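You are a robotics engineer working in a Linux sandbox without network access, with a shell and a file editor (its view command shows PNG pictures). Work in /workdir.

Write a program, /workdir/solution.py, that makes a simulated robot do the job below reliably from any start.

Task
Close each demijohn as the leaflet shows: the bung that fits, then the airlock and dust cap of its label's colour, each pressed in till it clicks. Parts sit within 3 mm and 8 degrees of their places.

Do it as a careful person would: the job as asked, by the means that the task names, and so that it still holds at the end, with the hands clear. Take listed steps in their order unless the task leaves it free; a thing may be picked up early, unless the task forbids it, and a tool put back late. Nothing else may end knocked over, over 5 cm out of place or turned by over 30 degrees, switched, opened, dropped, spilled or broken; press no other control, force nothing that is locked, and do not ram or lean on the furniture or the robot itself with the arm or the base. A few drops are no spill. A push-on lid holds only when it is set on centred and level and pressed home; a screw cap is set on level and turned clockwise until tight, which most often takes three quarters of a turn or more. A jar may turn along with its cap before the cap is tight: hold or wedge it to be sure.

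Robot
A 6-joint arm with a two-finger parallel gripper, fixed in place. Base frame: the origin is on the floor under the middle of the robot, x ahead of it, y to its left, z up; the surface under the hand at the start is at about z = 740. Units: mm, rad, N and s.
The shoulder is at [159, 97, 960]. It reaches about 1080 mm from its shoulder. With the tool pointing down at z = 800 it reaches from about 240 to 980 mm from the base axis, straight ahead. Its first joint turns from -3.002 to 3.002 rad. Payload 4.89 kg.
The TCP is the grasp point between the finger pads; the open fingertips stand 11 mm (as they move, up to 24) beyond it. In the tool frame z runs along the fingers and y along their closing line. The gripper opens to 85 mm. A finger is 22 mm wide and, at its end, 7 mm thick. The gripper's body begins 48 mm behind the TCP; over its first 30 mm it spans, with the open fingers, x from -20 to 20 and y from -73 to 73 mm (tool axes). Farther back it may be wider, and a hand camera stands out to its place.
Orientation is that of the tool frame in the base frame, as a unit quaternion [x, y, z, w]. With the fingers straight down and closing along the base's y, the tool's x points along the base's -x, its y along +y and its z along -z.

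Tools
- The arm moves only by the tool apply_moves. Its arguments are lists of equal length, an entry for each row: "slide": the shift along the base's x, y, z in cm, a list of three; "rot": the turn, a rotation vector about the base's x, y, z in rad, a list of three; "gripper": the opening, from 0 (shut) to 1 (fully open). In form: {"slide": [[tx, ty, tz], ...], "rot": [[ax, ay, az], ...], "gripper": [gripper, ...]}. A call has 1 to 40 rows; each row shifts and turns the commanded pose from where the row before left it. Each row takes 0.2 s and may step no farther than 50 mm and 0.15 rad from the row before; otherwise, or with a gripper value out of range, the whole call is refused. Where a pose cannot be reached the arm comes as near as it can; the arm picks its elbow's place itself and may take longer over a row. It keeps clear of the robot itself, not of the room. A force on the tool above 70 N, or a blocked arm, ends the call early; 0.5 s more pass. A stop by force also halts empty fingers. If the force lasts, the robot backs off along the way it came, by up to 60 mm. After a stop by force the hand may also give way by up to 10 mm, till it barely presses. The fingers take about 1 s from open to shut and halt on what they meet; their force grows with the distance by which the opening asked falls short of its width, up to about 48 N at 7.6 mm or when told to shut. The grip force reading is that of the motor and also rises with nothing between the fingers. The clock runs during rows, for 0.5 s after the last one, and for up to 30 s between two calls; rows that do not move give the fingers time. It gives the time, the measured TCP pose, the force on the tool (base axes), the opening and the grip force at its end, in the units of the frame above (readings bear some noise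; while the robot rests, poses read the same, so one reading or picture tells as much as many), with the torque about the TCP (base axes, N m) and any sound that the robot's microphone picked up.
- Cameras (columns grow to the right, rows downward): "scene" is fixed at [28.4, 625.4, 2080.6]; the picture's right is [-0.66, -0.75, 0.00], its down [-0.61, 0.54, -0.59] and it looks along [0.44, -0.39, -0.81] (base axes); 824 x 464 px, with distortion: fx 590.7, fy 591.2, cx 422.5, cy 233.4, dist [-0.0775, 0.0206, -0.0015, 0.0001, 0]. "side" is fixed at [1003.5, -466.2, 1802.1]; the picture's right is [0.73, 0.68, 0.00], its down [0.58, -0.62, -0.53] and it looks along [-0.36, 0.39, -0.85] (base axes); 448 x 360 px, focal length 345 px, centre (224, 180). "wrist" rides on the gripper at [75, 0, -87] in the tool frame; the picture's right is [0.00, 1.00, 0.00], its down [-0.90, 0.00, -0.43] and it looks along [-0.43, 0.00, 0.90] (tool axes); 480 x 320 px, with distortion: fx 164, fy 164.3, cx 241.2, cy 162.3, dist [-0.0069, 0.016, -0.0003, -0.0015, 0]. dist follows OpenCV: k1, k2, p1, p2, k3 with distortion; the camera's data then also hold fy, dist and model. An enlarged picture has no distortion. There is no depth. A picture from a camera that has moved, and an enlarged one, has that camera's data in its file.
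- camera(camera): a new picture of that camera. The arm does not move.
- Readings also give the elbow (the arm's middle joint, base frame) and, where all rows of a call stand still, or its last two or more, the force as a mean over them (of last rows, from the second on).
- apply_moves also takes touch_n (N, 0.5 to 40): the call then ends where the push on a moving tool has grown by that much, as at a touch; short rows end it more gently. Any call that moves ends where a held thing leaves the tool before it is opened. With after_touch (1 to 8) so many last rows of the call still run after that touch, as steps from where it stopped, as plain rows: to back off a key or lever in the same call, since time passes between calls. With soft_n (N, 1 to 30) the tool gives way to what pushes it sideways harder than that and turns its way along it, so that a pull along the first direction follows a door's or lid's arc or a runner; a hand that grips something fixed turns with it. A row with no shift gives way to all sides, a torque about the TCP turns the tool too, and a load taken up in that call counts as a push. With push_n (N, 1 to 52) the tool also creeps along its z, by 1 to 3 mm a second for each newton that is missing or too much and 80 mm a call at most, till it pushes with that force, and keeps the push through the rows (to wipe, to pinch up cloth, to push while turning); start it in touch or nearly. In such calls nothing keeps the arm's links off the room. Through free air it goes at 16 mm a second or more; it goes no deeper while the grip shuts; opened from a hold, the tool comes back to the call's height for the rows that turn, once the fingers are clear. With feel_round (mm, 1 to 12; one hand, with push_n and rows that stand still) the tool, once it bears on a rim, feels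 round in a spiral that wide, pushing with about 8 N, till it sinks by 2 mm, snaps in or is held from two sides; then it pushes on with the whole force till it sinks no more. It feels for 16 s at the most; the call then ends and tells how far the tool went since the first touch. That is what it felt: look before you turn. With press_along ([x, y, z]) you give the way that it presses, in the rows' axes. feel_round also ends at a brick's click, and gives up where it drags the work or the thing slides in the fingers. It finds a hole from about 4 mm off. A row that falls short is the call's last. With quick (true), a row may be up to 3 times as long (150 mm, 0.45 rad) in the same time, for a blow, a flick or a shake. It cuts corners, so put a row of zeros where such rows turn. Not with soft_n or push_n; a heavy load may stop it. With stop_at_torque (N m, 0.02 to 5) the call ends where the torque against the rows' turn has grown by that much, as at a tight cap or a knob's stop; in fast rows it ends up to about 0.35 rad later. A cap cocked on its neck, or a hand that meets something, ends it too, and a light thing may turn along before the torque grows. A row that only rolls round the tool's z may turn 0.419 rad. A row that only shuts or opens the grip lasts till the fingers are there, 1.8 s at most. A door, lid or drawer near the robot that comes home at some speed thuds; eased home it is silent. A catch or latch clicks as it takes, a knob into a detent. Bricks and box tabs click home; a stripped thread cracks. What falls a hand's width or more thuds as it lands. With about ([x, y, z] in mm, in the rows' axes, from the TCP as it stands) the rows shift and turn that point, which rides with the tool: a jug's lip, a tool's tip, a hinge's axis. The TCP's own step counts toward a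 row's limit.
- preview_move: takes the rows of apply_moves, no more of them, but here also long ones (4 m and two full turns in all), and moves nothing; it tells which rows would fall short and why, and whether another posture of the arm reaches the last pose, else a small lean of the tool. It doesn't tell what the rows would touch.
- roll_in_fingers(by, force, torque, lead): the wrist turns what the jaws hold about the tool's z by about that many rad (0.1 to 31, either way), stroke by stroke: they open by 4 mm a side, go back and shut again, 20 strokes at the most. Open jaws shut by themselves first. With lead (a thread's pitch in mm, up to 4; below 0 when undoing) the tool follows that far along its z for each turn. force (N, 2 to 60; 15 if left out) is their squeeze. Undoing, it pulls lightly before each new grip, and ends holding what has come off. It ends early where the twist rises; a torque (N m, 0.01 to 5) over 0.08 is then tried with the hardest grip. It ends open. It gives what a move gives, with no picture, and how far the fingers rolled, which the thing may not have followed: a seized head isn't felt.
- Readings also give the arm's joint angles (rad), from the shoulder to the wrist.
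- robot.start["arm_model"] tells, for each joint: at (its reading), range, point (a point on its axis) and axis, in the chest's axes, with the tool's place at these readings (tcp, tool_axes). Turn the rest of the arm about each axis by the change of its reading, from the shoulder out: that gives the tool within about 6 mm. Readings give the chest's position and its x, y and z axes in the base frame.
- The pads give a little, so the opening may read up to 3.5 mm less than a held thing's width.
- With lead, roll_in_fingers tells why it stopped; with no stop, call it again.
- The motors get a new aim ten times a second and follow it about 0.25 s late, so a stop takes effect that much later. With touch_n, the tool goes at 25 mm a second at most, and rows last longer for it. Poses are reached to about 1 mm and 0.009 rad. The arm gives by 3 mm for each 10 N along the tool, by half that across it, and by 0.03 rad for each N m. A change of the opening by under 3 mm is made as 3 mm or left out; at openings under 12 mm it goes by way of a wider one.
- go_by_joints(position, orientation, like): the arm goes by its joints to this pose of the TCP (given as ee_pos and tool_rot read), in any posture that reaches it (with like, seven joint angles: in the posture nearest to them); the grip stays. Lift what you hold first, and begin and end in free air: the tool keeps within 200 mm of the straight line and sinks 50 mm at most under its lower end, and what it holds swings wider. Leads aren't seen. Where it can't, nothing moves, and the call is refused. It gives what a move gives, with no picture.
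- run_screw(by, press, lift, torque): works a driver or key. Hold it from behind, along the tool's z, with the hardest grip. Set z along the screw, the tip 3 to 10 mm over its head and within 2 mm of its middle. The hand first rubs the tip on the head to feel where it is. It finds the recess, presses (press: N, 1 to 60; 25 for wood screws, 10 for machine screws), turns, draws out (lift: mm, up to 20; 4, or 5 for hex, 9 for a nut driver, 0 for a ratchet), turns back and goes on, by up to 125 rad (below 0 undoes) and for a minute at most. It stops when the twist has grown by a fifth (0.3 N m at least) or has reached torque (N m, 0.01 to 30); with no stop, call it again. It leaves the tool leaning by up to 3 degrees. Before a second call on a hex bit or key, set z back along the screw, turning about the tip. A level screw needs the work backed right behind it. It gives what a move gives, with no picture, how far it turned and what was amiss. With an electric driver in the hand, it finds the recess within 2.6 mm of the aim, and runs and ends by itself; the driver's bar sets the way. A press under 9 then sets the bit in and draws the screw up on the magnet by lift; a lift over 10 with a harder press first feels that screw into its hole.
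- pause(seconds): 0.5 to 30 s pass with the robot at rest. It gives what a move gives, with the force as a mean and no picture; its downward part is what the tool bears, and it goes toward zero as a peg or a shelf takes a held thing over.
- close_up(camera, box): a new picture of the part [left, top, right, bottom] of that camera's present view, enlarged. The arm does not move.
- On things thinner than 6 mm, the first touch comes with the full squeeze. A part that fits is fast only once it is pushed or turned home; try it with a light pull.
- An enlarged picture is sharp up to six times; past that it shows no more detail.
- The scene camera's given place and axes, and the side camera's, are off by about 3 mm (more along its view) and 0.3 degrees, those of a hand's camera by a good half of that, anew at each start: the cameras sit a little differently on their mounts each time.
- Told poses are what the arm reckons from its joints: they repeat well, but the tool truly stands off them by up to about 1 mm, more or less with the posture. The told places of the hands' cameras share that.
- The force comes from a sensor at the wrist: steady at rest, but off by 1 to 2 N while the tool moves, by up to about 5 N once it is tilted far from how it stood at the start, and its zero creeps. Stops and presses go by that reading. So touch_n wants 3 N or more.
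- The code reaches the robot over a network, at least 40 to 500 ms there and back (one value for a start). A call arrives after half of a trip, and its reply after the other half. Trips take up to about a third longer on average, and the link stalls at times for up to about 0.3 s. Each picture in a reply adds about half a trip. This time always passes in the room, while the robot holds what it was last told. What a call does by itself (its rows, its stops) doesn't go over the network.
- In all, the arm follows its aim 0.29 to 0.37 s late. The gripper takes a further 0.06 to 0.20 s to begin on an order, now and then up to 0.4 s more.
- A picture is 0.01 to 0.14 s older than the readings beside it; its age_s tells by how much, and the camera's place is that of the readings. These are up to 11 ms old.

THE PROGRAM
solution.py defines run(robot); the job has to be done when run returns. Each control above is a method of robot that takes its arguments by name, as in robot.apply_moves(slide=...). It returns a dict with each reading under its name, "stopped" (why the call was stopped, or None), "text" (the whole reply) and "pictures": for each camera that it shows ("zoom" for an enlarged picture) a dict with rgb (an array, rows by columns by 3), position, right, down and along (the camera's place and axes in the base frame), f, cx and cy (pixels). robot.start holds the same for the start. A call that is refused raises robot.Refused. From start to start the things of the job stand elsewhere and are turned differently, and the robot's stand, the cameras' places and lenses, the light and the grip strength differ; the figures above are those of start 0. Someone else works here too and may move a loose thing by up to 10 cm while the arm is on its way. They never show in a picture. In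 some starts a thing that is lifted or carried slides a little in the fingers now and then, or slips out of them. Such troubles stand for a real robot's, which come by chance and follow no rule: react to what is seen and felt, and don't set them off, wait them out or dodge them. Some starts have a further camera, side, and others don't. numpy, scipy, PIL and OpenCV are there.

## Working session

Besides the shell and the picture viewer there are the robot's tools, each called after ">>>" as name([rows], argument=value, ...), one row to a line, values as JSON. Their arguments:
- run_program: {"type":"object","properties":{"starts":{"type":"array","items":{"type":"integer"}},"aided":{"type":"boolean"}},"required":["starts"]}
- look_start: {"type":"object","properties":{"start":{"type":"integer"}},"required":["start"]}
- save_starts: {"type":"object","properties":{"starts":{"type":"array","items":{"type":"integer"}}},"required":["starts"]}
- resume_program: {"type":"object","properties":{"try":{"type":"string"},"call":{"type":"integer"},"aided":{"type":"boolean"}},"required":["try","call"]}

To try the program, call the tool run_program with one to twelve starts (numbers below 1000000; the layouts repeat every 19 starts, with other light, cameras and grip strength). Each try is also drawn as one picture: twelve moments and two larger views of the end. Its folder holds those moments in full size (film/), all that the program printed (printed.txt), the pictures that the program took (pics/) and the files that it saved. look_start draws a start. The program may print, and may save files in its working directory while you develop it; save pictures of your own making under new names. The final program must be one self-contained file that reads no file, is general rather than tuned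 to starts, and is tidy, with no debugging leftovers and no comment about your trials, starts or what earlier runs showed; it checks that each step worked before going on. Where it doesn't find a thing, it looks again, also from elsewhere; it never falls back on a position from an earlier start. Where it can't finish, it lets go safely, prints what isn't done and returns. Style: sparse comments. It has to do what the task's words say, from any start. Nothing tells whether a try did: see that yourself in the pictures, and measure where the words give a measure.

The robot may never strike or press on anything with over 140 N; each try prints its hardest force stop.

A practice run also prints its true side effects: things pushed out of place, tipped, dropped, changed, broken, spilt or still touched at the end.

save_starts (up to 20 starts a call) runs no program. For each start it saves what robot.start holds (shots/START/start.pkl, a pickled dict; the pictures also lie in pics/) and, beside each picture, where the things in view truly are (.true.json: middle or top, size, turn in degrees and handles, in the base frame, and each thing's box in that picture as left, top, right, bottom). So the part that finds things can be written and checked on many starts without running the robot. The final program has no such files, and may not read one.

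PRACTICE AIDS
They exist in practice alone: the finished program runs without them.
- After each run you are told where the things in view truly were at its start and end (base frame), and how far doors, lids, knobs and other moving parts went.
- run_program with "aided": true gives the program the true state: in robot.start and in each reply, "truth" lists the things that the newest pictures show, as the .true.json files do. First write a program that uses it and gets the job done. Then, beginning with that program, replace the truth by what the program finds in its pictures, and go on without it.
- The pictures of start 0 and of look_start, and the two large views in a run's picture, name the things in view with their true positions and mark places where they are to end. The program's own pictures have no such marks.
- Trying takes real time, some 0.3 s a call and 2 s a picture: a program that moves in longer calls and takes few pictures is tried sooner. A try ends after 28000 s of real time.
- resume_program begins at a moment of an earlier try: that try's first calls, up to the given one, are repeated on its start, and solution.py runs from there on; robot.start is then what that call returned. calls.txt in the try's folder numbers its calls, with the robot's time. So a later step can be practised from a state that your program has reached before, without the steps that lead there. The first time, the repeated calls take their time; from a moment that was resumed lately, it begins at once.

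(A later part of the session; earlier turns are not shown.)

```bash
cd /workdir && cat dev/a_geom.py dev/b_arm.py dev/c_room.py
```

```text
"""Close three demijohns: first the bungs, then the airlocks, then the dust caps.

Lengths are in mm. Every part is a solid of revolution; its pose is its middle and its axis,
which points from the end that goes in first to the top.
"""
import contextlib
import itertools
from dataclasses import dataclass, field

import cv2
import numpy as np
from scipy import ndimage
from scipy.spatial.transform import Rotation

RANDOM = np.random.default_rng(0)
UP = np.array([0.0, 0.0, 1.0])
TOOL_DOWN = np.diag([-1.0, 1.0, -1.0])
FULL_GAP = 85.0
FINGER_HALF_WIDTH = 11.0
FINGER_THICKNESS = 7.0
PLAY = 14.0                         # by which the fingers open wider than what they take
LINK_RADIUS = 50.0                  # of the forearm and the wrist, with a margin
MAST = np.array([-81.0, -170.0])    # the post on the robot's own stand
MAST_KEEP_OFF = 50.0
TABLE_Z = 740.0
NECK_HEIGHT = 196.0
NECK_PITCH = 125.0
BODY_RADIUS = 55.5
LABEL_BELOW_RIM = 96.0
CRATE_HALF = np.array([195.0, 70.0])
CRATE_HEIGHT = 78.0
CRATE_END_HEIGHT = 93.0
BLOCK_HALF = np.array([100.0, 30.0])
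BLOCK_HEIGHT = 24.0
BLOCK_PITCH = 70.0
LEAFLET_SIZE = np.array([424.0, 305.0])
LEAFLET_LEAN = np.radians(29.5)
BUNG_LEAN = np.radians(16)          # of a bung that lies on the rims of both its head and its plug
STACK_HEIGHTS = {"bung": 15.0, "airlock": 65.0, "cap": 70.0}    # over the rim, in the order of fitting
COLOURS = {  # hue in degrees, saturation, least value
    "wood": ((24, 46), (0.3, 0.76), 0.22),
    "green": ((85, 170), (0.24, 1), 0.15),
    "glass": ((50, 170), (0.1, 0.7), 0.1),
    "red": ((-15, 10), (0.55, 1), 0.15),
    "yellow": ((41, 60), (0.68, 1), 0.3),
    "blue": ((200, 250), (0.3, 1), 0.15),
    "orange": ((8, 24), (0.68, 1), 0.2),
    "white": ((0, 360), (0, 0.22), 0.45),
    "tan": ((26, 44), (0.35, 0.8), 0.2),
}


class Trouble(Exception):
    """A step did not work; the caller may try it again."""


class Lost(Trouble):
    """A part is nowhere to be seen."""


class Shape:
    """A solid of revolution, given by its cross-section as (station along the axis, radius) corners."""

    CELL = 0.25

    def __init__(self, corners, colour):
        self.corners, self.colour = np.array(corners, float), colour
        self.half, self.radius = np.abs(self.corners).max(0)
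        self.size = np.hypot(self.half, self.radius)
        self.section = np.zeros((2 * int(self.half / self.CELL) + 9, int(self.radius / self.CELL) + 5), np.uint8)
        cv2.fillPoly(self.section, [self.cells(*self.corners.T)[::-1].T.copy()], 1)
        self.core = cv2.erode(self.section, np.ones((5, 5)))

    def cells(self, station, radius):
        rows, columns = self.section.shape
        return np.array([np.clip(station / self.CELL + rows / 2, 0, rows - 1),
                         np.clip(radius / self.CELL + 0.5, 0, columns - 1)], np.int32)

    def depth(self, axis):
        """How far its lowest point lies below its middle."""
        return (self.corners @ [-axis[2], np.hypot(axis[0], axis[1])]).max()

    def covers(self, points, axis, section):
        """Which points, given from the middle, lie in the solid."""
        station = points @ axis
        radius = np.sqrt(np.maximum((points * points).sum(-1) - station ** 2, 0))
        return section[tuple(self.cells(station, radius))] > 0

    def edges(self, axis, eye):
        """Points on the rims and the outline that an eye sees, with their directions; all from the middle."""
        first, second = across(axis)
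        bearing, off_axis = np.arctan2(eye @ second, eye @ first), np.hypot(eye @ first, eye @ second)
        points, tangents = [], []

        def spoke(angle):
            return np.multiply.outer(np.cos(angle), first) + np.multiply.outer(np.sin(angle), second)

        for (s, r), (next_s, next_r) in zip(self.corners, np.roll(self.corners, -1, 0)):
            angles = np.linspace(0, 2 * np.pi, int(14 * np.sqrt(r)), endpoint=False)
            points.append(s * axis + r * spoke(angles))
            tangents.append(spoke(angles + np.pi / 2))
            if next_s - s > 3:
                cosine = (r + (next_r - r) / (next_s - s) * (eye @ axis - s)) / max(off_axis, 1e-6)
                for angle in bearing + np.array([-1, 1]) * np.arccos(cosine) if abs(cosine) < 1 else ():
                    a, b = s * axis + r * spoke(angle), next_s * axis + next_r * spoke(angle)
                    points.append(np.linspace(a, b, int((next_s - s) / 1.2) + 2)[1:-1])
                    tangents.append(np.tile(unit(b - a), (len(points[-1]), 1)))
        points, tangents = np.vstack(points), np.vstack(tangents)
        sight = points[:, None] + np.geomspace(0.8, 2 * self.size, 30)[:, None] * unit(eye - points)[:, None]
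        seen = ~self.covers(sight, axis, self.core).any(1)
        return points[seen], tangents[seen]


@dataclass(eq=False)
class Part:
    name: str
    kind: str
    shape: Shape
    grip_at: float      # station where the pads take it
    bare_to: float      # the fingers have to stay above this station while it goes in
    sinks: float        # how far its lower end goes below the rim that takes it
    soft: bool = False
    telltale: tuple = None      # station and radius of a ring that shows only when it stands upside down
    centre: np.ndarray = None
    axis: np.ndarray = None
    last_seen: np.ndarray = None
    shunned: list = field(default_factory=list)     # hand orientations with which a grasp failed
    mistaken: list = field(default_factory=list)    # places where it seemed to be and was not
    blocked: bool = False       # no grasp was found for it since it was last held
    doubted: bool = False       # it was put down because it wasn't clear how it sat in the fingers
    clicks_before: int = 0
    inserted: bool = False
    home: bool = False

    def __post_init__(self):
        self.half, self.radius, self.colour = self.shape.half, self.shape.radius, self.shape.colour


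def make_parts():
    parts = []
    for name, colour, head, plug in (("rubber", "orange", 19.75, 16.2), ("cork", "tan", 17.1, 13.5),
                                     ("silicone", "white", 14.45, 11.0)):
        corners = ((-15, 4.4), (-15, plug - 1.3), (-12.5, plug), (0, plug), (0, head), (15, head), (15, 6), (13.3, 4.4))
        parts.append(Part(f"{name} bung", "bung", Shape(corners, colour), 8, -5, 15, name != "cork", corners[1]))
    for colour in ("red", "yellow", "blue"):
        corners = ((-35, 0), (-35, 3), (-33, 3.8), (-15, 3.8), (-15, 9.5), (-7, 16), (35, 16), (35, 14.8), (34.9, 0))
        parts.append(Part(f"{colour} airlock", "airlock", Shape(corners, colour), 15, -10, 20))
        corners = ((-5.7, 16.3), (-7, 17.7), (-7, 18.9), (6.25, 18.9), (7, 18.4), (7, 0), (2, 0), (2, 16.3))
        parts.append(Part(f"{colour} dust cap", "cap", Shape(corners, colour), 3, -30, 9, False, corners[0]))
    return parts


def make_lips():
    """The rims of the three necks, the widest first."""
    return [Shape(((-2.5, bore), (-2.5, bore + 7.4), (0, bore + 6.1), (0, bore + 2)), "lip") for bore in (16.3, 13.5, 10.9)]


def unit(v):
    v = np.asarray(v, float)
    return v / np.maximum(np.linalg.norm(v, axis=-1, keepdims=True), 1e-9)


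def turn(vector):
    return Rotation.from_rotvec(vector).as_matrix()


def heading(angle):
    angle = np.asarray(angle, float)
    return np.stack([np.cos(angle), np.sin(angle), 0 * angle], -1)


def across(axis):
    """Two unit vectors square to the axis; the first one is level."""
    first = unit(np.cross(UP, axis)) if abs(axis[2]) < 0.999 else np.array([1.0, 0.0, 0.0])
    second = unit(np.cross(axis, first))
    return np.cross(second, axis), second


def swing(a, b):
    """The smallest turn that takes direction a to direction b."""
    return Rotation.align_vectors([b], [a])[0].as_matrix()


def grid(middle, half, cell):
    """Points of a level square round a middle."""
    steps = np.arange(-half, half + cell / 2, cell)
    return middle + np.stack(np.meshgrid(steps, steps, [0.0], indexing="ij"), -1)[:, :, 0]


def tip_depth(gap):
    """How far the fingertips stand beyond the TCP at this opening."""
    return np.sqrt(57.0 ** 2 - (gap / 2 - 5.5) ** 2) - 32.7


class Kinematics:
    """Closed-form model of the arm, in the posture that it starts in (elbow up)."""

    def __init__(self, start):
        model = start["arm_model"]
        point = np.array(model["point"], float)
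        side, wrist_axis, tool_axis = (np.array(model["axis"][i]) for i in (1, 5, 6))

        def in_plane(v):
            return np.linalg.norm(v - (v @ side) * side)

        self.base = point[0] + start["chest position"]
        self.upper = in_plane(point[3] - point[1])
        self.fore = in_plane(point[4] - point[3])
        self.offsets = [(point[i] - point[0]) @ side for i in (1, 4, 5)]
        self.wrist = abs((point[6] - point[5]) @ wrist_axis)
        self.hand = (np.array(model["tcp"]) - point[5]) @ tool_axis
        self.limits = np.delete(np.array(model["range"], float), 2, axis=0) + [0.06, -0.06]
        self.limits[2, 0] = 0.18
        self.limits[4] = [0.4, 2.52]

    def inverse(self, p, R):
        """Joint angles for tool poses, and how far inside the limits they are (negative: out of reach)."""
        x, z = R[..., 0], R[..., 2]
        w = p - self.base - self.hand * z
        reach = np.maximum(np.hypot(w[..., 0], w[..., 1]), self.offsets[2] + 1)
        q1 = np.arctan2(w[..., 1], w[..., 0]) - np.arcsin(self.offsets[2] / reach)
        out, side = heading(q1), heading(q1 + np.pi / 2)
        q5 = np.arccos(np.clip((z * side).sum(-1), -1, 1))
        pitch = np.arctan2(-(z * out).sum(-1), -z[..., 2])
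        link = np.cos(pitch)[..., None] * out - np.sin(pitch)[..., None] * UP
        q6 = np.arctan2((R[..., 1] * link).sum(-1), -(x * link).sum(-1))
        w = w - self.wrist * link
        r, h = (w * out).sum(-1), w[..., 2]
        bend = (r * r + h * h - self.upper ** 2 - self.fore ** 2) / (2 * self.upper * self.fore)
        q3 = np.arccos(np.clip(bend, -1, 1))
        q2 = np.arctan2(r, h) - np.arctan2(self.fore * np.sin(q3), self.upper + self.fore * np.cos(q3))
        q = np.stack(np.broadcast_arrays(q1, q2, q3, q2 + q3 - pitch, q5, q6), -1)
        return q, np.minimum(q - self.limits[:, 0], self.limits[:, 1] - q).min(-1)

    def forward(self, q):
        """Tool poses, and the ends of the forearm and of the wrist's links."""
        q1, q2, q3, q4, q5, q6 = (q[..., i, None] for i in range(6))
        out, side = heading(q[..., 0]), heading(q[..., 0] + np.pi / 2)

        def leaning(angle):
            return np.sin(angle) * out + np.cos(angle) * UP

        elbow = self.base + self.upper * leaning(q2) + self.offsets[1] * side
        wrist1 = elbow + self.fore * leaning(q2 + q3)
        wrist2 = wrist1 + (self.offsets[2] - self.offsets[1]) * side
        link = leaning(q2 + q3 - q4 + np.pi / 2)
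        z = side * np.cos(q5) - leaning(q2 + q3 - q4) * np.sin(q5)
        x = -link * np.cos(q6) - np.cross(z, link) * np.sin(q6)
        wrist3 = wrist2 + self.wrist * link
        links = ((elbow, wrist1, 22), (wrist1 - 22 * side, wrist2, 7), (wrist2 - 22 * link, wrist3, 6))
        return wrist3 + self.hand * z, np.stack([x, np.cross(z, x), z], -1), links

    def balls(self, q, gap, load=()):
        """The arm, the hand and its load as balls: their middles and radii."""
        p, R, links = self.forward(q)
        tip = tip_depth(gap)
        hand = [(0, 0, -z, 41) for z in np.linspace(108, self.hand + 22, 7)]
        hand += [(0, 0, -72, 24), (80, 0, -99, 24), (55, 0, -120, 15), (-38, 0, -105, 27), (-38, 0, -130, 27), *load]
        for s in (-1, 1):
            hand += [(x, s * (gap / 2 + 3.5), tip - z, 5.5) for x in (-6.5, 6.5) for z in (4, 14, 24)]
            hand += [(0, s * (gap / 2 + 10), tip - 36, 14), (0, s * (gap * 0.4 + 20), tip - 58, 21),
                     (0, s * 46, -80, 24)]
        hand = np.array(hand, float)
        middles = [p[..., None, :] + hand[:, :3] @ np.swapaxes(R, -1, -2)]
        for a, b, count in links:
            middles.append(a[..., None, :] + np.linspace(0, 1, count)[:, None] * (b - a)[..., None, :])
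        middles = np.concatenate(middles, -2)
        return middles, np.r_[hand[:, 3], np.full(middles.shape[-2] - len(hand), LINK_RADIUS)]


class Arm:
    """Moves the robot and keeps its latest readings."""

    def __init__(self, robot, kinematics):
        self.robot, self.model = robot, kinematics
        self.opening = FULL_GAP
        self.clicks = 0
        self.note(robot.start)

    def note(self, reply):
        self.p = np.array(reply["ee_pos"], float)
        self.R = Rotation.from_quat(reply["tool_rot"]).as_matrix()
        self.force = np.array(reply.get("mean force", reply["force"]), float)
        self.gap, self.squeeze = reply["finger_gap"], reply["finger_force"]
        self.stopped = reply["stopped"]
        self.clicks += any(word in str(reply.get("heard", "")) for word in ("snap", "click"))

    @property
    def joints(self):
        return self.model.inverse(self.p, self.R)[0]

    def rows(self, slides, turns, rest=2, **options):
        slides = np.vstack([slides, np.zeros((rest, 3))]) / 10
        turns = np.vstack([turns, np.zeros((rest, 3))])
        for i in range(0, len(slides), 40):
            chunk = slides[i:i + 40].tolist()
            self.note(self.robot.apply_moves(slide=chunk, rot=turns[i:i + 40].tolist(),
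                                             gripper=[self.opening / FULL_GAP] * len(chunk), **options))
            if self.stopped:
                return False
        return True

    def follow(self, waypoints):
        """Go through joint waypoints, easing in and out at each."""
        path = [waypoints[0][None]]
        for a, b in zip(waypoints, waypoints[1:]):
            p, R, _ = self.model.forward(np.linspace(a, b, 20))
            angle = (Rotation.from_matrix(R[1:]) * Rotation.from_matrix(R[:-1]).inv()).magnitude()
            longest = max(np.linalg.norm(np.diff(p, axis=0), axis=1).max() / 42, angle.max() / 0.13) * 19
            if longest > 0.005:
                count = int(longest) + 3
                speed = np.minimum(1, np.minimum(np.arange(count) + 1, count - np.arange(count)) / 2.5)
                speed = np.r_[speed, np.ones(1) * 0.4]
                path.append(a + (np.cumsum(speed) / speed.sum())[:, None] * (b - a))
        p, R, _ = self.model.forward(np.vstack(path))
        if len(p) < 2:
            return
        R = Rotation.from_matrix(R)
        if not self.rows(np.diff(p, axis=0), (R[1:] * R[:-1].inv()).as_rotvec()):
            raise Trouble(f"the move was stopped ({self.stopped})")
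        if np.linalg.norm(self.p - p[-1]) > 8:
            raise Trouble("the arm fell short of its aim")

    def line(self, p, R=None, step=20, **options):
        """Go straight to a pose; False if something stopped the move."""
        spin = Rotation.from_matrix((self.R if R is None else R) @ self.R.T).as_rotvec()
        count = int(max(np.linalg.norm(p - self.p) / step, np.linalg.norm(spin) / 0.08)) + 1
< truncated lines 328-334 >
..."the move was stopped ({self.stopped})")
            if np.linalg.norm(self.p - p) < within:
                return
            R = None
        if np.linalg.norm(self.p - p) > 5:
            raise Trouble("the arm fell short of its aim")

    def fingers(self, opening):
        if opening != self.opening:
            self.opening = opening
            self.rows(np.zeros((1, 3)), np.zeros((1, 3)))


@dataclass(eq=False)
class Demijohn:
    rim: np.ndarray     # middle of the neck's top
    lip: Shape = None
    colour: str = ""
    fitted: list = field(default_factory=list)

    @property
    def stack(self):
        """The height of what has been put on it."""
        return sum(2 * part.half - part.sinks for part in self.fitted)

    @property
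    def top(self):
        return self.rim + self.stack * UP


def to_box(points, centre, along, half, height):
    """Distance to a box that stands on the table."""
    d = points - centre
    flat = np.stack([d @ along, d @ np.cross(UP, along)], -1)
    out = np.concatenate([np.abs(flat) - half, d[..., 2:] - height], -1)
    return np.linalg.norm(np.maximum(out, 0), axis=-1) + np.minimum(out.max(-1), 0)


def to_cylinder(points, centre, axis, radius, half):
    d = points - centre
    station = d @ axis
    out = np.stack([np.sqrt(np.maximum((d * d).sum(-1) - station ** 2, 0)) - radius, np.abs(station) - half], -1)
    return np.linalg.norm(np.maximum(out, 0), axis=-1) + np.minimum(out.max(-1), 0)


def to_leaflet(points, foot, along):
    """Distance to the wedge that the leaflet and its stand fill."""
    d = points - foot
    back = d @ np.cross(along, UP)
    depth, height = LEAFLET_SIZE[1] * np.sin(LEAFLET_LEAN), LEAFLET_SIZE[1] * np.cos(LEAFLET_LEAN)
    side = np.max([d[..., 2] * np.sin(LEAFLET_LEAN) - back * np.cos(LEAFLET_LEAN), d[..., 2] - height, back - depth - 20], 0)
    out = np.stack([np.abs(d @ along) - LEAFLET_SIZE[0] / 2, side], -1)
    return np.linalg.norm(np.maximum(out, 0), axis=-1) + np.minimum(out.max(-1), 0)


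class Room:
    """What is known to stand on the table."""

    CELL = 10.0
    HALF = 900.0

    def __init__(self, parts):
        self.parts = parts
        self.table = TABLE_Z
        self.jars = []
        self.crate = None       # middle on the table, long direction
        self.block = None
        self.leaflet = None
        self.to_unknown = None  # maps round the crate: distance to other tall things, and to the table's edge
        self.to_edge = None
        self.least_stack = 0.0  # for planning ahead: height that is taken to stand on each neck

    def on_map(self, image, points):
        cells = ((points - self.crate[0])[..., :2] + self.HALF) / self.CELL
        return ndimage.map_coordinates(image, cells.reshape(-1, 2).T, order=1, mode="nearest").reshape(cells.shape[:-1])

    @property
    def back(self):
        """The level direction across the crate that leads away from the robot."""
        back = np.cross(self.crate[1], UP)
        return back * np.sign(back @ self.crate[0])

    def chart(self, views):
        """Map the bare table; what hides it from all views is taken for a tall thing or a wall."""
        floor = grid(self.crate[0], self.HALF, self.CELL)
        seen = np.any([view.shows(view.project(floor)) for view in views], 0)
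        wood = np.any([ndimage.binary_opening(view.sample(view.mask("wood"), floor) > 0.5, iterations=2) for view in views], 0)
        self.to_unknown = None
        bare = ndimage.binary_closing(wood | (self.distance(floor, loose=False) < 30), np.ones((7, 7)))
        regions = ndimage.label(bare)[0]
        bare = regions == regions[len(floor) // 2, len(floor) // 2]
        unknown = seen & ~bare & (ndimage.binary_fill_holes(bare) | ((floor - self.crate[0]) @ self.back > 0))
        self.to_edge = ndimage.distance_transform_edt(bare) * self.CELL
        self.to_unknown = ndimage.distance_transform_edt(~unknown) * self.CELL - 10 if unknown.any() else None

    def over_crate(self, points):
        return to_box(points, *self.crate, CRATE_HALF, 1000) < 25

    def hazard(self, points):
        """How bad it is to carry a part here: high up, over the demijohns, near the table's edge or far out."""
        height = np.maximum(points[..., 2] - self.table, 0) / 100
        edge = np.clip(1 - self.on_map(self.to_edge, points) / 160, 0, 1)
        far = np.clip(np.linalg.norm(points[..., :2], axis=-1) / 100 - 9, 0, 1)
        return 1 + height * (1 + 2 * self.over_crate(points) + 4 * edge + far)

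    def hides(self, eye, point):
        """Whether a fixed thing is in the line of sight."""
        return self.distance(np.linspace(point, eye, 120), loose=False).min() < 0

    def distance(self, points, skip=None, loose=True):
        """Distance from points to the nearest thing, the table's top left aside."""
        best = np.minimum(np.linalg.norm(points[..., :2] - MAST, axis=-1) - MAST_KEEP_OFF, 300.0)
        if self.to_unknown is not None:
            best = np.minimum(best, np.hypot(self.on_map(self.to_unknown, points), np.maximum(points[..., 2] - self.table - 300, 0)))
        if self.leaflet is not None:
            best = np.minimum(best, to_leaflet(points, *self.leaflet) - 3)
        if self.crate is not None:
            middle, along = self.crate
            best = np.minimum(best, to_box(points, middle, along, CRATE_HALF, CRATE_HEIGHT))
            for end in middle + np.outer([-1, 1], along) * (CRATE_HALF[0] - 6):
                best = np.minimum(best, to_box(points, end, along, (6, CRATE_HALF[1]), CRATE_END_HEIGHT))
        if self.block is not None and loose:
            best = np.minimum(best, to_box(points, *self.block, BLOCK_HALF, BLOCK_HEIGHT))
        for jar in self.jars:
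            r = np.linalg.norm((points - jar.rim)[..., :2], axis=-1)
            z = points[..., 2] - jar.rim[2]
            best = np.minimum(best, np.maximum(np.maximum(r - 57, z + 20), (r + z - 5) * 0.707))
            if jar is not skip:
                half = max(jar.stack, self.least_stack) / 2
                best = np.minimum(best, to_cylinder(points, jar.rim + (half - 15) * UP, UP, 22, half + 15))
        for part in self.parts if loose else ():
            if part is not skip and part.centre is not None:
                best = np.minimum(best, to_cylinder(points, part.centre, part.axis, part.radius, part.half))
        return best

    def clearance(self, balls, skip=None):
        """Smallest distance from the balls to anything; fingertips and load may come down to the table."""
        middles, radii = balls
        gaps = self.distance(middles, skip) - radii
        over = np.where(radii > 20, middles[..., 2] - radii - self.table, np.inf)
        return np.minimum(gaps, over).min(-1)


@dataclass
class Hold:
    """A part's pose in the tool frame, and its width between the pads."""
    centre: np.ndarray
    axis: np.ndarray
    width: float

    @property
    def gap(self):
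        return self.width + PLAY

    @property
    def by_ends(self):
        return abs(self.axis[1]) > 0.7

    def balls(self, part):
        stations = np.linspace(-1, 1, 5) * max(part.half - 8, 0)
        return [(*(self.centre + s * self.axis), min(part.radius + 1, 20)) for s in stations]


class Planner:
    """Chooses grasps, hand poses and paths that are in reach and clear of things."""

    def __init__(self, kinematics, room):
        self.arm, self.room = kinematics, room

    def rate(self, p, R, offsets, gap, skip=None):
        """Joints, clearance and reach margin of poses, the worst over some offsets from each."""
        q, margin = self.arm.inverse(p[:, None] + offsets, R[:, None])
        margin = margin.min(1)
        clear = np.full(len(p), -1.0)
        usable = margin > 0
        if usable.any():
            clear[usable] = self.room.clearance(self.arm.balls(q[usable], gap), skip).min(1)
        return q[:, 0], clear, margin

    @staticmethod
    def penalty(clear, margin):
        cost = 12 / np.maximum(clear, 0.1) + 3 * np.maximum(0.25 - margin, 0)
        return np.where((clear > 3) & (margin > 0), cost, np.inf)

    def tips_clear(self, p, R, gap):
        corner = FINGER_HALF_WIDTH * abs(R[2, 0]) + (gap / 2 + FINGER_THICKNESS) * abs(R[2, 1])
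        return p[2] + tip_depth(gap - 14) * R[2, 2] - corner > self.room.table - 1

    @staticmethod
    def approaches(part):
        """Hand orientations that fit a part, their slants from its axis, and which of them take it by its ends."""
        first, second = across(part.axis)
        lying = abs(part.axis[2]) < 0.7
        rolls = -90 * np.sign(second[2]) + np.arange(-48, 49, 6) if lying else np.arange(0, 360, 10)
        slants = np.r_[np.arange(0, 181, 5), [-90] if lying else []]
        roll, slant, flip = (a.reshape(-1, 1) for a in np.meshgrid(np.radians(rolls), np.radians(slants), (1, -1)))
        by_ends, slant = slant < 0, np.abs(slant)
        side = np.cos(roll) * first + np.sin(roll) * second
        z = np.sin(slant) * side - np.cos(slant) * part.axis
        y = flip * np.where(by_ends, part.axis, np.cross(part.axis, side))
        usable = (z[:, 2] < -0.65) & (np.abs(y[:, 2]) < 0.51)
        return np.stack([np.cross(y, z), y, z], -1)[usable], slant[usable, 0], by_ends[usable, 0]

    def grasps(self, part):
        """Ways to take the part, best first: (cost, position, orientation, hold)."""
        R, slant, by_ends = self.approaches(part)
        width = 2 * np.where(by_ends, part.half, part.radius)
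        rise = np.abs(R[:, 2])
        inverted = part.axis[2] < -0.7
        grip = part.centre + np.where(by_ends, 0, part.half - 14 if inverted else part.grip_at)[:, None] * part.axis
        low = grip[:, 2] - FINGER_HALF_WIDTH * rise[:, 0] - ((width + PLAY) / 2 + FINGER_THICKNESS) * rise[:, 1]
        beyond = np.minimum((low - self.room.table - 2.5) / rise[:, 2], 15)
        bare = (part.grip_at - part.bare_to - FINGER_HALF_WIDTH * np.sin(slant)) / np.maximum(np.cos(slant), 0.01)
        beyond = np.minimum(beyond, bare)
        cost = np.arccos(np.minimum(rise[:, 2], 1)) * (1.5 if abs(part.axis[2]) > 0.7 else 0.3)
        cost += 4 * rise[:, 1] + 0.1 * np.maximum(7 - beyond, 0) + 2.5 * by_ends
        if inverted:    # only a leaning hand can lay it on its side
            cost += 3 * (rise[:, 2] > 0.72)
        for failed in part.shunned:
            cost += 7.5 * np.maximum(np.einsum("nij,ij->n", R, failed) - 2.6, 0)
        found = []
        for aside in (0, -5, 5):    # off the pads' middle only where nothing else fits
            p = grip + (beyond - tip_depth(width))[:, None] * R[:, :, 2] + aside * R[:, :, 0]
            for span in np.unique(width):
                chosen = np.flatnonzero((beyond > 2.5) & (width == span))
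                offsets = -np.array([0, 25, 55])[None, :, None] * R[chosen, None, :, 2]
                q, clear, margin = self.rate(p[chosen], R[chosen], offsets, span + PLAY, part)
                total = cost[chosen] + self.penalty(clear, margin) + 0.1 * np.abs(q[:, 5]) + 0.1 * abs(aside)
                found += [(value, p[i], R[i], Hold(R[i].T @ (part.centre - p[i]), R[i].T @ part.axis, span))
                          for value, i in zip(total, chosen) if np.isfinite(value)]
            if found and not aside:
                break
        return sorted(found, key=lambda grasp: grasp[0])

    def puts(self, hold, centre, axis, skip=None, near=None):
        """The best hand pose that brings the held part to this place and direction: (cost, p, R)."""
        R = turn(np.radians(np.arange(0, 360, 10))[:, None] * axis) @ swing(hold.axis, axis)
        p = centre - R @ hold.centre
        offsets = np.stack([0 * p, 0 * p + 35 * UP, -45 * R[:, :, 2]], 1)
        q, clear, margin = self.rate(p, R, offsets, hold.gap, skip)
        cost = self.penalty(clear, margin) + 0.3 * np.abs(q[:, 4] - np.pi / 2) + 0.1 * np.abs(q[:, 5])
        if near is not None:
            cost = cost + 0.15 * np.abs(q - near).max(1)
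        best = np.argmin(cost)
        return cost[best], p[best], R[best]

    def exits(self, q, loaded):
        """Short ways from a pose into free air, as TCP places; of each list the first that is clear will do."""
        p, R, _ = self.arm.forward(q)
        inward = -unit((p - self.arm.base) * [1, 1, 0])
        for back, rise in itertools.product((0, 70), (50, 110, 170, 240, 320)):
            out = p - back * R[:, 2]
            yield [[out] * (back > 0) + [out + rise * UP + pull * inward] for pull in (0, 50, 110, 180)]
        if loaded and self.room.over_crate(p):
            crate, back = self.room.crate[0], self.room.back
            for side, height in itertools.product((-1, 1), (105, 150, 210)):
                beside = [p + (side * off - (p - crate) @ back) * back for off in (130, 170, 220)]
                yield [[point, np.r_[point[:2], self.room.table + height]] for point in beside]

    def effort(self, chain, loaded):
        """The length of a way; with a load it counts more where a fall would do more harm."""
        if len(chain) < 2:
            return 0.0
        p = self.arm.forward(np.vstack([np.linspace(a, b, 12) for a, b in zip(chain, chain[1:])]))[0]
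        weight = self.room.hazard((p[1:] + p[:-1]) / 2) if loaded else 1.0
        return (np.linalg.norm(np.diff(p, axis=0), axis=1) * weight).sum() + 20 * len(chain)

    def route(self, start, goal, gap, load=(), skip=None):
        """Joint waypoints from start to goal, round or over what is in the way."""
        loaded = len(load) > 0

        def leg(a, b):
            steps = int(np.abs(b - a).max() / 0.025) + 2
            return self.room.clearance(self.arm.balls(np.linspace(a, b, steps), gap, load), skip)

        def chains(q):
            own, R = leg(q, q)[0], self.arm.forward(q)[1]
            found = [[q]]
            for ways in self.exits(q, loaded):
                for way in ways:
                    joints, margin = self.arm.inverse(np.array(way), R)
                    chain = [q, *joints]
                    if margin.min() > -0.02 and min(leg(a, b).min() for a, b in zip(chain, joints)) > min(own - 3, 12):
                        found.append(chain)
                        break
            return found, own

        (outs, own_start), (ins, own_goal) = chains(start), chains(goal)
        best, best_clear = None, 4.0
        for out, into in sorted(itertools.product(outs, ins), key=lambda ends: self.effort(ends[0] + ends[1][::-1], loaded)):
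            clear = leg(out[-1], into[-1])
            ramp = 5.0 * np.arange(len(clear))
            first, last = min(own_start, clear[0]) - 2, min(own_goal, clear[-1]) - 2
            if (clear >= np.minimum(30, np.minimum(first + ramp, last + ramp[::-1]))).all():
                return out + into[::-1]
            if clear.min() > best_clear:
                best, best_clear = out + into[::-1], clear.min()
        if best is None:
            raise Trouble("there is no clear way for the arm")
        return best
```

```bash
cd /workdir && cat dev/d_vision.py
```

```text
class View:
    """A picture with its camera."""

    def __init__(self, picture):
        self.position = np.array(picture["position"], float)
        self.axes = np.column_stack([picture[key] for key in ("right", "down", "along")])
        self.focal = np.array([picture["f"], picture.get("fy", picture["f"])], float)
        self.centre = np.array([picture["cx"], picture["cy"]], float)
        self.dist = np.array(picture.get("dist", np.zeros(5)), float)
        self.rgb = np.asarray(picture["rgb"], np.float32) / 255
        self.size = np.array(self.rgb.shape[1::-1])
        self.hue, self.saturation, self.value = cv2.split(cv2.cvtColor(cv2.GaussianBlur(self.rgb, (0, 0), 0.7),
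                                                                       cv2.COLOR_RGB2HSV))
        self.masks, self.fields = {}, {}

    def project(self, points):
        local = (points - self.position) @ self.axes
        flat = local[..., :2] / np.maximum(local[..., 2:], 1e-3)
        r2 = np.minimum((flat * flat).sum(-1, keepdims=True), 4)
        return self.centre + self.focal * flat * (1 + self.dist[0] * r2 + self.dist[1] * r2 * r2)

    def behind(self, point, z):
        """The point at height z that appears where this one does."""
        return point + (self.position - point) * (z - point[2]) / (self.position[2] - point[2])

    def shows(self, pixels, border=0):
        return ((pixels >= border) & (pixels <= self.size - 1 - border)).all(-1)

    def sample(self, image, points):
        """An image's values where the points appear; zero outside the picture."""
        pixels = np.clip(self.project(points), -9, 9999).astype(np.float32)
        values = cv2.remap(np.asarray(image, np.float32), pixels.reshape(-1, pixels.shape[-2], 2), None, cv2.INTER_LINEAR)
        return values.reshape(points.shape[:-1] + image.shape[2:])

    def mask(self, colour):
        if colour in self.masks:
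            return self.masks[colour]
        if colour == "lip":     # the deepest green in a close picture of a neck
            red, green, _ = cv2.split(cv2.GaussianBlur(self.rgb, (0, 0), 1))
            mask = green - red > max(0.6 * np.percentile(green - red, 98.5), 0.06)
        else:
            (hue_from, hue_to), (least, most), darkest = COLOURS[colour]
            mask = (((self.hue - hue_from) % 360 <= hue_to - hue_from) & (self.saturation >= least)
                    & (self.saturation <= most) & (self.value >= darkest))
        return self.masks.setdefault(colour, mask.astype(np.float32))

    def patches(self, mask, z):
        """The middles at height z of a mask's patches, and their areas in square mm."""
        _, _, stats, middles = cv2.connectedComponentsWithStats(mask.astype(np.uint8))
        for pixels, middle in zip(stats[1:, cv2.CC_STAT_AREA], middles[1:]):
            ray = self.axes @ np.r_[(middle - self.centre) / self.focal, 1]
            if ray[2] < -0.1:
                depth = (z - self.position[2]) / ray[2]
                yield self.position + depth * ray, pixels * depth ** 2 / self.focal.prod() / np.linalg.norm(ray)

    def holes(self, z):
        """Small dark spots in something of the wood's colour, as points at height z."""
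        span = 2 * int(8 * self.focal[0] / (self.position[2] - z)) + 3
        around = cv2.morphologyEx(self.value, cv2.MORPH_CLOSE, np.ones((span, span)))
        ring = 10 * heading(np.arange(12) * np.pi / 6)
        return [spot for spot, area in self.patches(self.value < 0.55 * around, z)
                if 12 < area < 170 and self.sample(self.mask("tan"), spot + ring).mean() > 0.7]

    def bumps(self, z):
        """Places at height z where light and shade stand out from the even wood, the plainest first."""
        span = 2 * int(13 * self.focal[0] / (self.position[2] - z)) + 3
        even = cv2.medianBlur((self.value * 255).astype(np.uint8), 2 * span + 1) / 255
        contrast = cv2.GaussianBlur(np.minimum(np.abs(self.value - even) / (even + 0.05), 0.3), (0, 0), span / 3)
        peaks = (contrast == cv2.dilate(contrast, np.ones((span, span)))) & (contrast > 0.05)
        spots = [spot for spot, _ in self.patches(peaks & (cv2.blur(self.mask("tan"), (span, span)) > 0.7), z)]
        return sorted(spots, key=lambda spot: -self.sample(contrast, spot[None])[0])

    def edge_normals(self, points, tangents):
        """What the edge field reads where an edge runs along these tangents."""
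        run = unit(self.project(points + 0.1 * tangents) - self.project(points))
        return np.column_stack([run[:, 1] ** 2 - run[:, 0] ** 2, -2 * run[:, 0] * run[:, 1]])

    def edge_field(self, blur):
        """Edges as doubled-angle vectors, weak and strong ones alike near unit length."""
        if blur not in self.fields:
            smooth = cv2.GaussianBlur(self.rgb, (0, 0), blur) * blur * 2.5 / 8
            gx, gy = cv2.Sobel(smooth, -1, 1, 0), cv2.Sobel(smooth, -1, 0, 1)
            xx, yy, xy = (gx * gx).sum(-1), (gy * gy).sum(-1), (gx * gy).sum(-1)
            strength = np.sqrt(xx + yy) + 1e-6
            nearby = cv2.dilate(strength, np.ones((2 * int(2 * blur) + 1,) * 2))
            self.fields[blur] = np.dstack([xx - yy, 2 * xy]) / (strength * (nearby + 0.05))[..., None]
        return self.fields[blur]


def refine(score, mean, root, count=300, keep=25):
    """One round of a cross-entropy search: the new mean and spread."""
    samples = mean + RANDOM.standard_normal((count, len(mean))) @ root.T
    best = samples[np.argsort(-score(samples))[:keep]]
    spread = 0.6 * np.cov(best.T) + 0.4 * (best - mean).T @ (best - mean) / keep + 0.05 * root @ root.T
    return best.mean(0), np.linalg.cholesky(spread)


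@dataclass
class Fit:
    centre: np.ndarray
    axis: np.ndarray
    edge: float = 0.0   # how well the model's edges lie on the picture's
    fill: float = 0.0   # share of the model that has the right colour
    spill: float = 0.0  # share of its surroundings that has it too
    echo: float = 0.0   # how well the edges still match a little way off, as they do on straight lines

    @property
    def score(self):
        return self.edge + 0.5 * (self.fill - self.spill)

    def convincing(self, colour, least_edge=0.28):
        """Cork has the table's colour, so its edges alone must tell; the bungs' colours are common in a room."""
        if colour == "tan":
            return self.edge > max(least_edge, self.echo + 0.13) and self.fill > 0.6
        if colour in ("white", "orange"):
            least_edge = max(least_edge, self.echo + 0.13 + 0.5 * self.spill)
        return self.edge > least_edge and self.fill > 0.3 and self.spill < 0.5 * self.fill


class Outline:
    """How a shape in some pose looks in a picture: its edges, and points in and round its silhouette.
    hidden tells which points the picture can't show; squash is a linear map that deforms the shape."""

    def __init__(self, view, shape, middle, axis, hidden=None, squash=np.eye(3), count=500):
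        eye = np.linalg.solve(squash, view.position - middle)
        points, tangents = shape.edges(axis, eye)
        sheet = RANDOM.uniform(-1, 1, (count, 2)) @ np.array(across(unit(eye))) * (shape.size + 4)
        rays = sheet[:, None] + np.linspace(-1, 1, 40)[:, None] * shape.size * unit(sheet - eye)[:, None]
        inside = shape.covers(rays, axis, shape.section).any(1)

        def shown(offsets):
            placed = middle + offsets @ squash
            return view.shows(view.project(placed), 2) & (True if hidden is None else ~hidden(placed))

        seen, usable = shown(points), shown(sheet)
        self.view, self.middle, self.colour = view, middle, view.mask(shape.colour)
        self.points, self.sheet, self.inside = points[seen] @ squash, sheet[usable] @ squash, inside[usable]
        self.normals = view.edge_normals(middle + self.points, tangents[seen] @ squash)
        self.visible = seen.sum() >= 20 and min(self.inside.sum(), (~self.inside).sum()) >= count / 50

    def match(self, shifts, spins, blur):
        """Edge, fill and spill of the shape when it is shifted and turned in these ways."""
        placed = self.middle + shifts[:, None] + np.vstack([self.points, self.sheet]) @ np.swapaxes(turn(spins), 1, 2)
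        edge = (self.view.sample(self.view.edge_field(blur), placed[:, :len(self.points)]) * self.normals).sum(-1)
        tint = self.view.sample(self.colour, placed[:, len(self.points):])
        return edge.mean(1), tint[:, self.inside].mean(1), tint[:, ~self.inside].mean(1)


def fit(view, shape, centre, axis, shifts, spins=(), by_colour=True, rounds=10, **options):
    """Fit a shape to a picture. It may move by about these shifts and turn by about these rotation vectors."""
    spins = np.reshape(spins, (-1, 3))
    moves, spins = np.vstack([shifts, 0 * spins]), np.vstack([0 * shifts, spins])
    mean, root = np.zeros(len(moves)), np.eye(len(moves))
    scale = view.focal[0] / np.linalg.norm(view.position - centre)
    for step in range(rounds + 1):
        middle, up = centre + mean @ moves, turn(mean @ spins) @ axis
        outline = Outline(view, shape, middle, up, **options)
        if not outline.visible:
            return Fit(middle, up)
        unsure = scale * (np.linalg.norm(root.T @ moves) + np.linalg.norm(root.T @ spins) * shape.half) / 2
        blur = 1.2 if step > rounds - 3 else float(1.2 * 2 ** np.clip(np.round(np.log2(unsure / 3)), 0, 2))

        def score(samples):
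            edge, fill, spill = outline.match((samples - mean) @ moves, (samples - mean) @ spins, blur)
            return edge + (by_colour and step < rounds - 3) * (fill - spill) - 0.004 * (samples ** 2).sum(1)

        if step < rounds:
            mean, root = refine(score, mean, root)
    aside = 7 * heading(np.arange(36) * np.pi / 18) @ view.axes.T
    edge, fill, spill = outline.match(np.vstack([np.zeros(3), aside]), np.zeros((1, 3)), 1.2)
    return Fit(middle, up, edge[0], fill[0], spill[0], edge[1:].max())


def crate_guesses(views, middle, table):
    """Places and long directions where three green necks stand in a row on wood, the likeliest first."""
    cell = 8.0
    floor = grid(middle * [1, 1, 0] + table * UP, 1100, cell)
    jar, wood = np.zeros(floor.shape[:2], np.float32), np.zeros(floor.shape[:2], np.float32)
    for view in views:
        lip = cv2.blur(view.sample(view.mask("green"), floor + (NECK_HEIGHT - 4) * UP), (5, 5))
        glass = view.sample(view.mask("glass"), floor + (NECK_HEIGHT - 55) * UP)
        jar += (lip + 0.2) * np.maximum(cv2.blur(glass, (9, 9)) - cv2.blur(glass, (41, 41)), 0)
        wood += view.sample(view.mask("wood"), floor)
    wood = cv2.blur(np.minimum(wood, 1), (5, 5))

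    def shifted(image, by):
        return ndimage.shift(image, -np.round(by[:2] / cell), order=0)

    angles = np.radians(np.arange(0, 180, 5))
    scores = []
    for along, side in zip(heading(angles), heading(angles + np.pi / 2)):
        row = sum(np.sqrt(np.abs(shifted(jar, k * NECK_PITCH * along))) for k in (-1, 0, 1))
        left, right = (sum(shifted(wood, k * 170 * along + s * off * side) for k in (-1, 0, 1) for off in (140, 240))
                       for s in (-1, 1))
        scores.append(row * np.minimum(np.minimum(left, right), 2.5))
    in_reach = np.abs(np.linalg.norm((floor - middle)[..., :2], axis=-1) - 630) < 300
    best, angle = np.max(scores, 0) * in_reach, angles[np.argmax(scores, 0)]
    peaks = np.argwhere((best == ndimage.maximum_filter(best, 31)) & (best > 0.3 * best.max()))
    peaks = sorted(map(tuple, peaks), key=lambda peak: -best[peak])
    return [(floor[peak], heading(angle[peak])) for peak in peaks[:3]]


def resting_axes(part, axis):
    """The ways in which a part can rest that look much like this one."""
    if abs(axis[2]) > 0.7:
        return [-UP] if part.kind == "airlock" else [UP, -UP]
    level = unit(axis * [1, 1, 0])
    others = {"bung": [np.cos(BUNG_LEAN) * level + np.sin(BUNG_LEAN) * UP], "airlock": [], "cap": [-level]}
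    return [level] + others[part.kind]


def recognise(view, part, spot, floor, hidden):
    """The part's best fit to a picture, among all the ways that it can rest on a floor near a spot."""
    shifts = grid(np.zeros(3), 28, 2).reshape(-1, 3)
    seeds = []
    for direction in (UP, *heading(np.arange(20) * np.pi / 10)):
        found = []
        for axis in resting_axes(part, direction):
            middle = view.behind(spot, floor + part.shape.depth(axis))
            outline = Outline(view, part.shape, middle, axis, hidden, count=150)
            if outline.visible:
                edge, fill, spill = outline.match(shifts, np.zeros((1, 3)), 2.4)
                scores = edge + 0.7 * (part.colour != "tan") * (fill - spill)
                found.append((scores.max() + 0.1 * abs(direction[2]), middle + shifts[np.argmax(scores)], axis))
        seeds += sorted(found, key=lambda seed: -seed[0])[:1]
    fits = [fit_resting(view, part, *seed[1:], floor, hidden) for seed in sorted(seeds, key=lambda seed: -seed[0])[:4]]
    return max(fits, key=lambda found: found.score, default=Fit(spot, UP))


def fit_resting(view, part, centre, axis, floor, hidden, unsure=2):
    """Fit a part that rests on a floor in about this pose; of a standing one, also tell which end is up."""
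    standing = abs(axis[2]) > 0.7
    fits = [fit(view, part.shape, view.behind(centre, floor + part.shape.depth(way)), way, np.diag([unsure, unsure, 0.7]),
                [] if standing else [0.12 * UP], by_colour=part.colour != "tan", hidden=hidden)
            for way in resting_axes(part, axis)]
    if standing and part.telltale:
        angles = np.arange(48) * np.pi / 24
        ring = fits[1].centre - part.telltale[0] * UP + part.telltale[1] * heading(angles)
        strength = (view.sample(view.edge_field(1.2), ring) * view.edge_normals(ring, heading(angles + np.pi / 2))).sum(1)
        if np.percentile(strength, 30) > 0.17:
            return fits[1]
    return max(fits, key=lambda found: found.edge)


def fit_lips(view, lips, guess):
    """The best fit of each size of lip to a picture of a neck from above."""
    rings = ndimage.binary_fill_holes(ndimage.binary_closing(view.mask("lip"), iterations=2))
    spots = [spot for spot, area in view.patches(rings, guess[2]) if 500 < area < 2500][:2] or [guess]
    return [max((fit(view, lip, spot + rise * UP, UP, np.diag([3, 3, 3])) for spot in spots for rise in (-4, 4)),
                key=lambda found: found.score) for lip in lips]


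def find_leaflet(views, middle, back):
    """The middle of the leaflet's lower edge and the direction of that edge, or None."""
    papers = [cv2.GaussianBlur(np.clip(2 * view.rgb.min(-1) - view.rgb.max(-1), 0, 1), (0, 0), 0.7) for view in views]
    steps, ones = np.linspace(-0.9, 0.9, 8), np.ones(8)
    border = np.column_stack([np.r_[steps, steps, -ones, ones], np.r_[-ones, ones, steps, steps]])
    outward = np.trunc(border)

    def score(samples, margin):
        along = heading(samples[:, 2:])
        up = np.sin(LEAFLET_LEAN) * np.cross(along, UP) + np.cos(LEAFLET_LEAN) * UP
        foot = middle + np.pad(samples[:, None, :2], ((0, 0), (0, 0), (0, 1)))
        inner, outer = ((border + (0, 1)) * LEAFLET_SIZE / 2 + sign * margin * outward for sign in (-1, 1))
        inner, outer = (foot + on[:, :1] * along + on[:, 1:] * up for on in (inner, outer))
        return sum((np.clip(view.sample(paper, inner) - view.sample(paper, outer), -0.3, 0.3)
                    * view.shows(view.project(outer))).mean(1) for view, paper in zip(views, papers))

    facing = np.arctan2(back[1], back[0]) + np.pi / 2
    samples = (0, 0, facing) + RANDOM.uniform(-1, 1, (30000, 3)) * (750, 750, 0.8)
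    found = []
    for mean in samples[np.argsort(-score(samples, 40))[:8]]:
        root = np.diag([25, 25, 0.12])
        for margin in (30, 25, 20, 15, 10, 8, 6, 5, 5):
            mean, root = refine(lambda tried: score(tried, margin), mean, root)
        found.append((score(mean[None], 6)[0], *mean))
    contrast, x, y, angle = max(found)
    return (middle + (x, y, 0), heading(angle)) if contrast > 0.12 else None


def find_block(views, table):
    """The airlock block, by its row of three holes: its middle and long direction, or None."""
    for view in views:
        holes = view.holes(table + BLOCK_HEIGHT)
        for a, b in itertools.combinations(holes, 2):
            if abs(np.linalg.norm(a - b) - 2 * BLOCK_PITCH) < 8 and any(np.linalg.norm(c - (a + b) / 2) < 5 for c in holes):
                return (a + b) / 2 - BLOCK_HEIGHT * UP, unit(b - a)
    return None


def read_labels(views, jars):
    """The label colours of the demijohns, in their order."""
    colours = ("red", "yellow", "blue")
    spokes = heading(np.arange(48) * np.pi / 24)
    votes = np.zeros((3, 3))
    for view, (i, jar) in itertools.product(views, enumerate(jars)):
        band = jar.rim - LABEL_BELOW_RIM * UP + BODY_RADIUS * spokes
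        facing = (unit(view.position - band) * spokes).sum(1) > 0.25
        votes[i] += [view.sample(view.mask(colour), band) @ facing for colour in colours]
    order = max(itertools.permutations(range(3)), key=lambda order: np.sqrt(votes[range(3), order]).sum())
    if np.sort(votes[range(3), order])[1] < 4:
        raise Trouble("the labels can't be read")
    return [colours[k] for k in order]


class Eyes:
    """Takes enlarged pictures with the hand's camera."""

    def __init__(self, robot, arm):
        self.robot, self.arm = robot, arm
        self.lens = View(robot.start["pictures"]["wrist"])
        self.mount = arm.R.T @ (self.lens.position - arm.p)
        self.mount_axes = arm.R.T @ self.lens.axes
        self.error = np.zeros(3)    # told place of the camera less its true one, in the tool frame

    def take(self, box):
        box = [int(round(edge)) for edge in box]
        view = View(self.robot.close_up(camera="wrist", box=box)["pictures"]["zoom"])
        view.position -= self.arm.R @ self.error
        return view

    def overviews(self):
        """New pictures of the fixed cameras."""
        names = [name for name in self.robot.start["pictures"] if name != "wrist"]
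        return [View(self.robot.camera(camera=name)["pictures"][name]) for name in names]

    def behind_hand(self, points):
        """Which points the fingers or the palm hide from the camera."""
        arm, eye = self.arm, self.mount - self.error
        rays = (points - arm.p) @ arm.R - eye
        share = (np.linspace(-1, 1, 7)[:, None] * (FINGER_HALF_WIDTH + 1) - eye[0]) / np.minimum(rays[:, 0], -1e-3)
        x, y, z = np.moveaxis(eye + np.minimum(share, 1)[..., None] * rays, -1, 0)
        finger = (np.abs(y) > arm.gap / 2 - 1.2) & (np.abs(y) < arm.gap / 2 + 40) & (z < tip_depth(arm.gap) + 1.5)
        return ((np.abs(x) < FINGER_HALF_WIDTH + 1.1) & (finger | (z < -44))).any(0)

    def wide(self):
        """All that the camera sees above the open fingers."""
        width, height = self.lens.size
        return self.take((0.22 * width, 4, 0.78 * width, 0.57 * height))

    def close(self, point, radius):
        """A picture that holds a ball of this radius round the point."""
        self.lens.position = self.arm.p + self.arm.R @ (self.mount - self.error)
        self.lens.axes = self.arm.R @ self.mount_axes
        size = self.lens.size
        ball = self.lens.project(point + radius * np.vstack([self.lens.axes.T[:2], -self.lens.axes.T[:2]]))
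        half = np.clip((np.ptp(ball, axis=0) / size).max(), 1 / 6, 1) * size / 2
        middle = np.clip(ball.mean(0), half, size - half)
        return self.take(np.r_[middle - half, middle + half])
```

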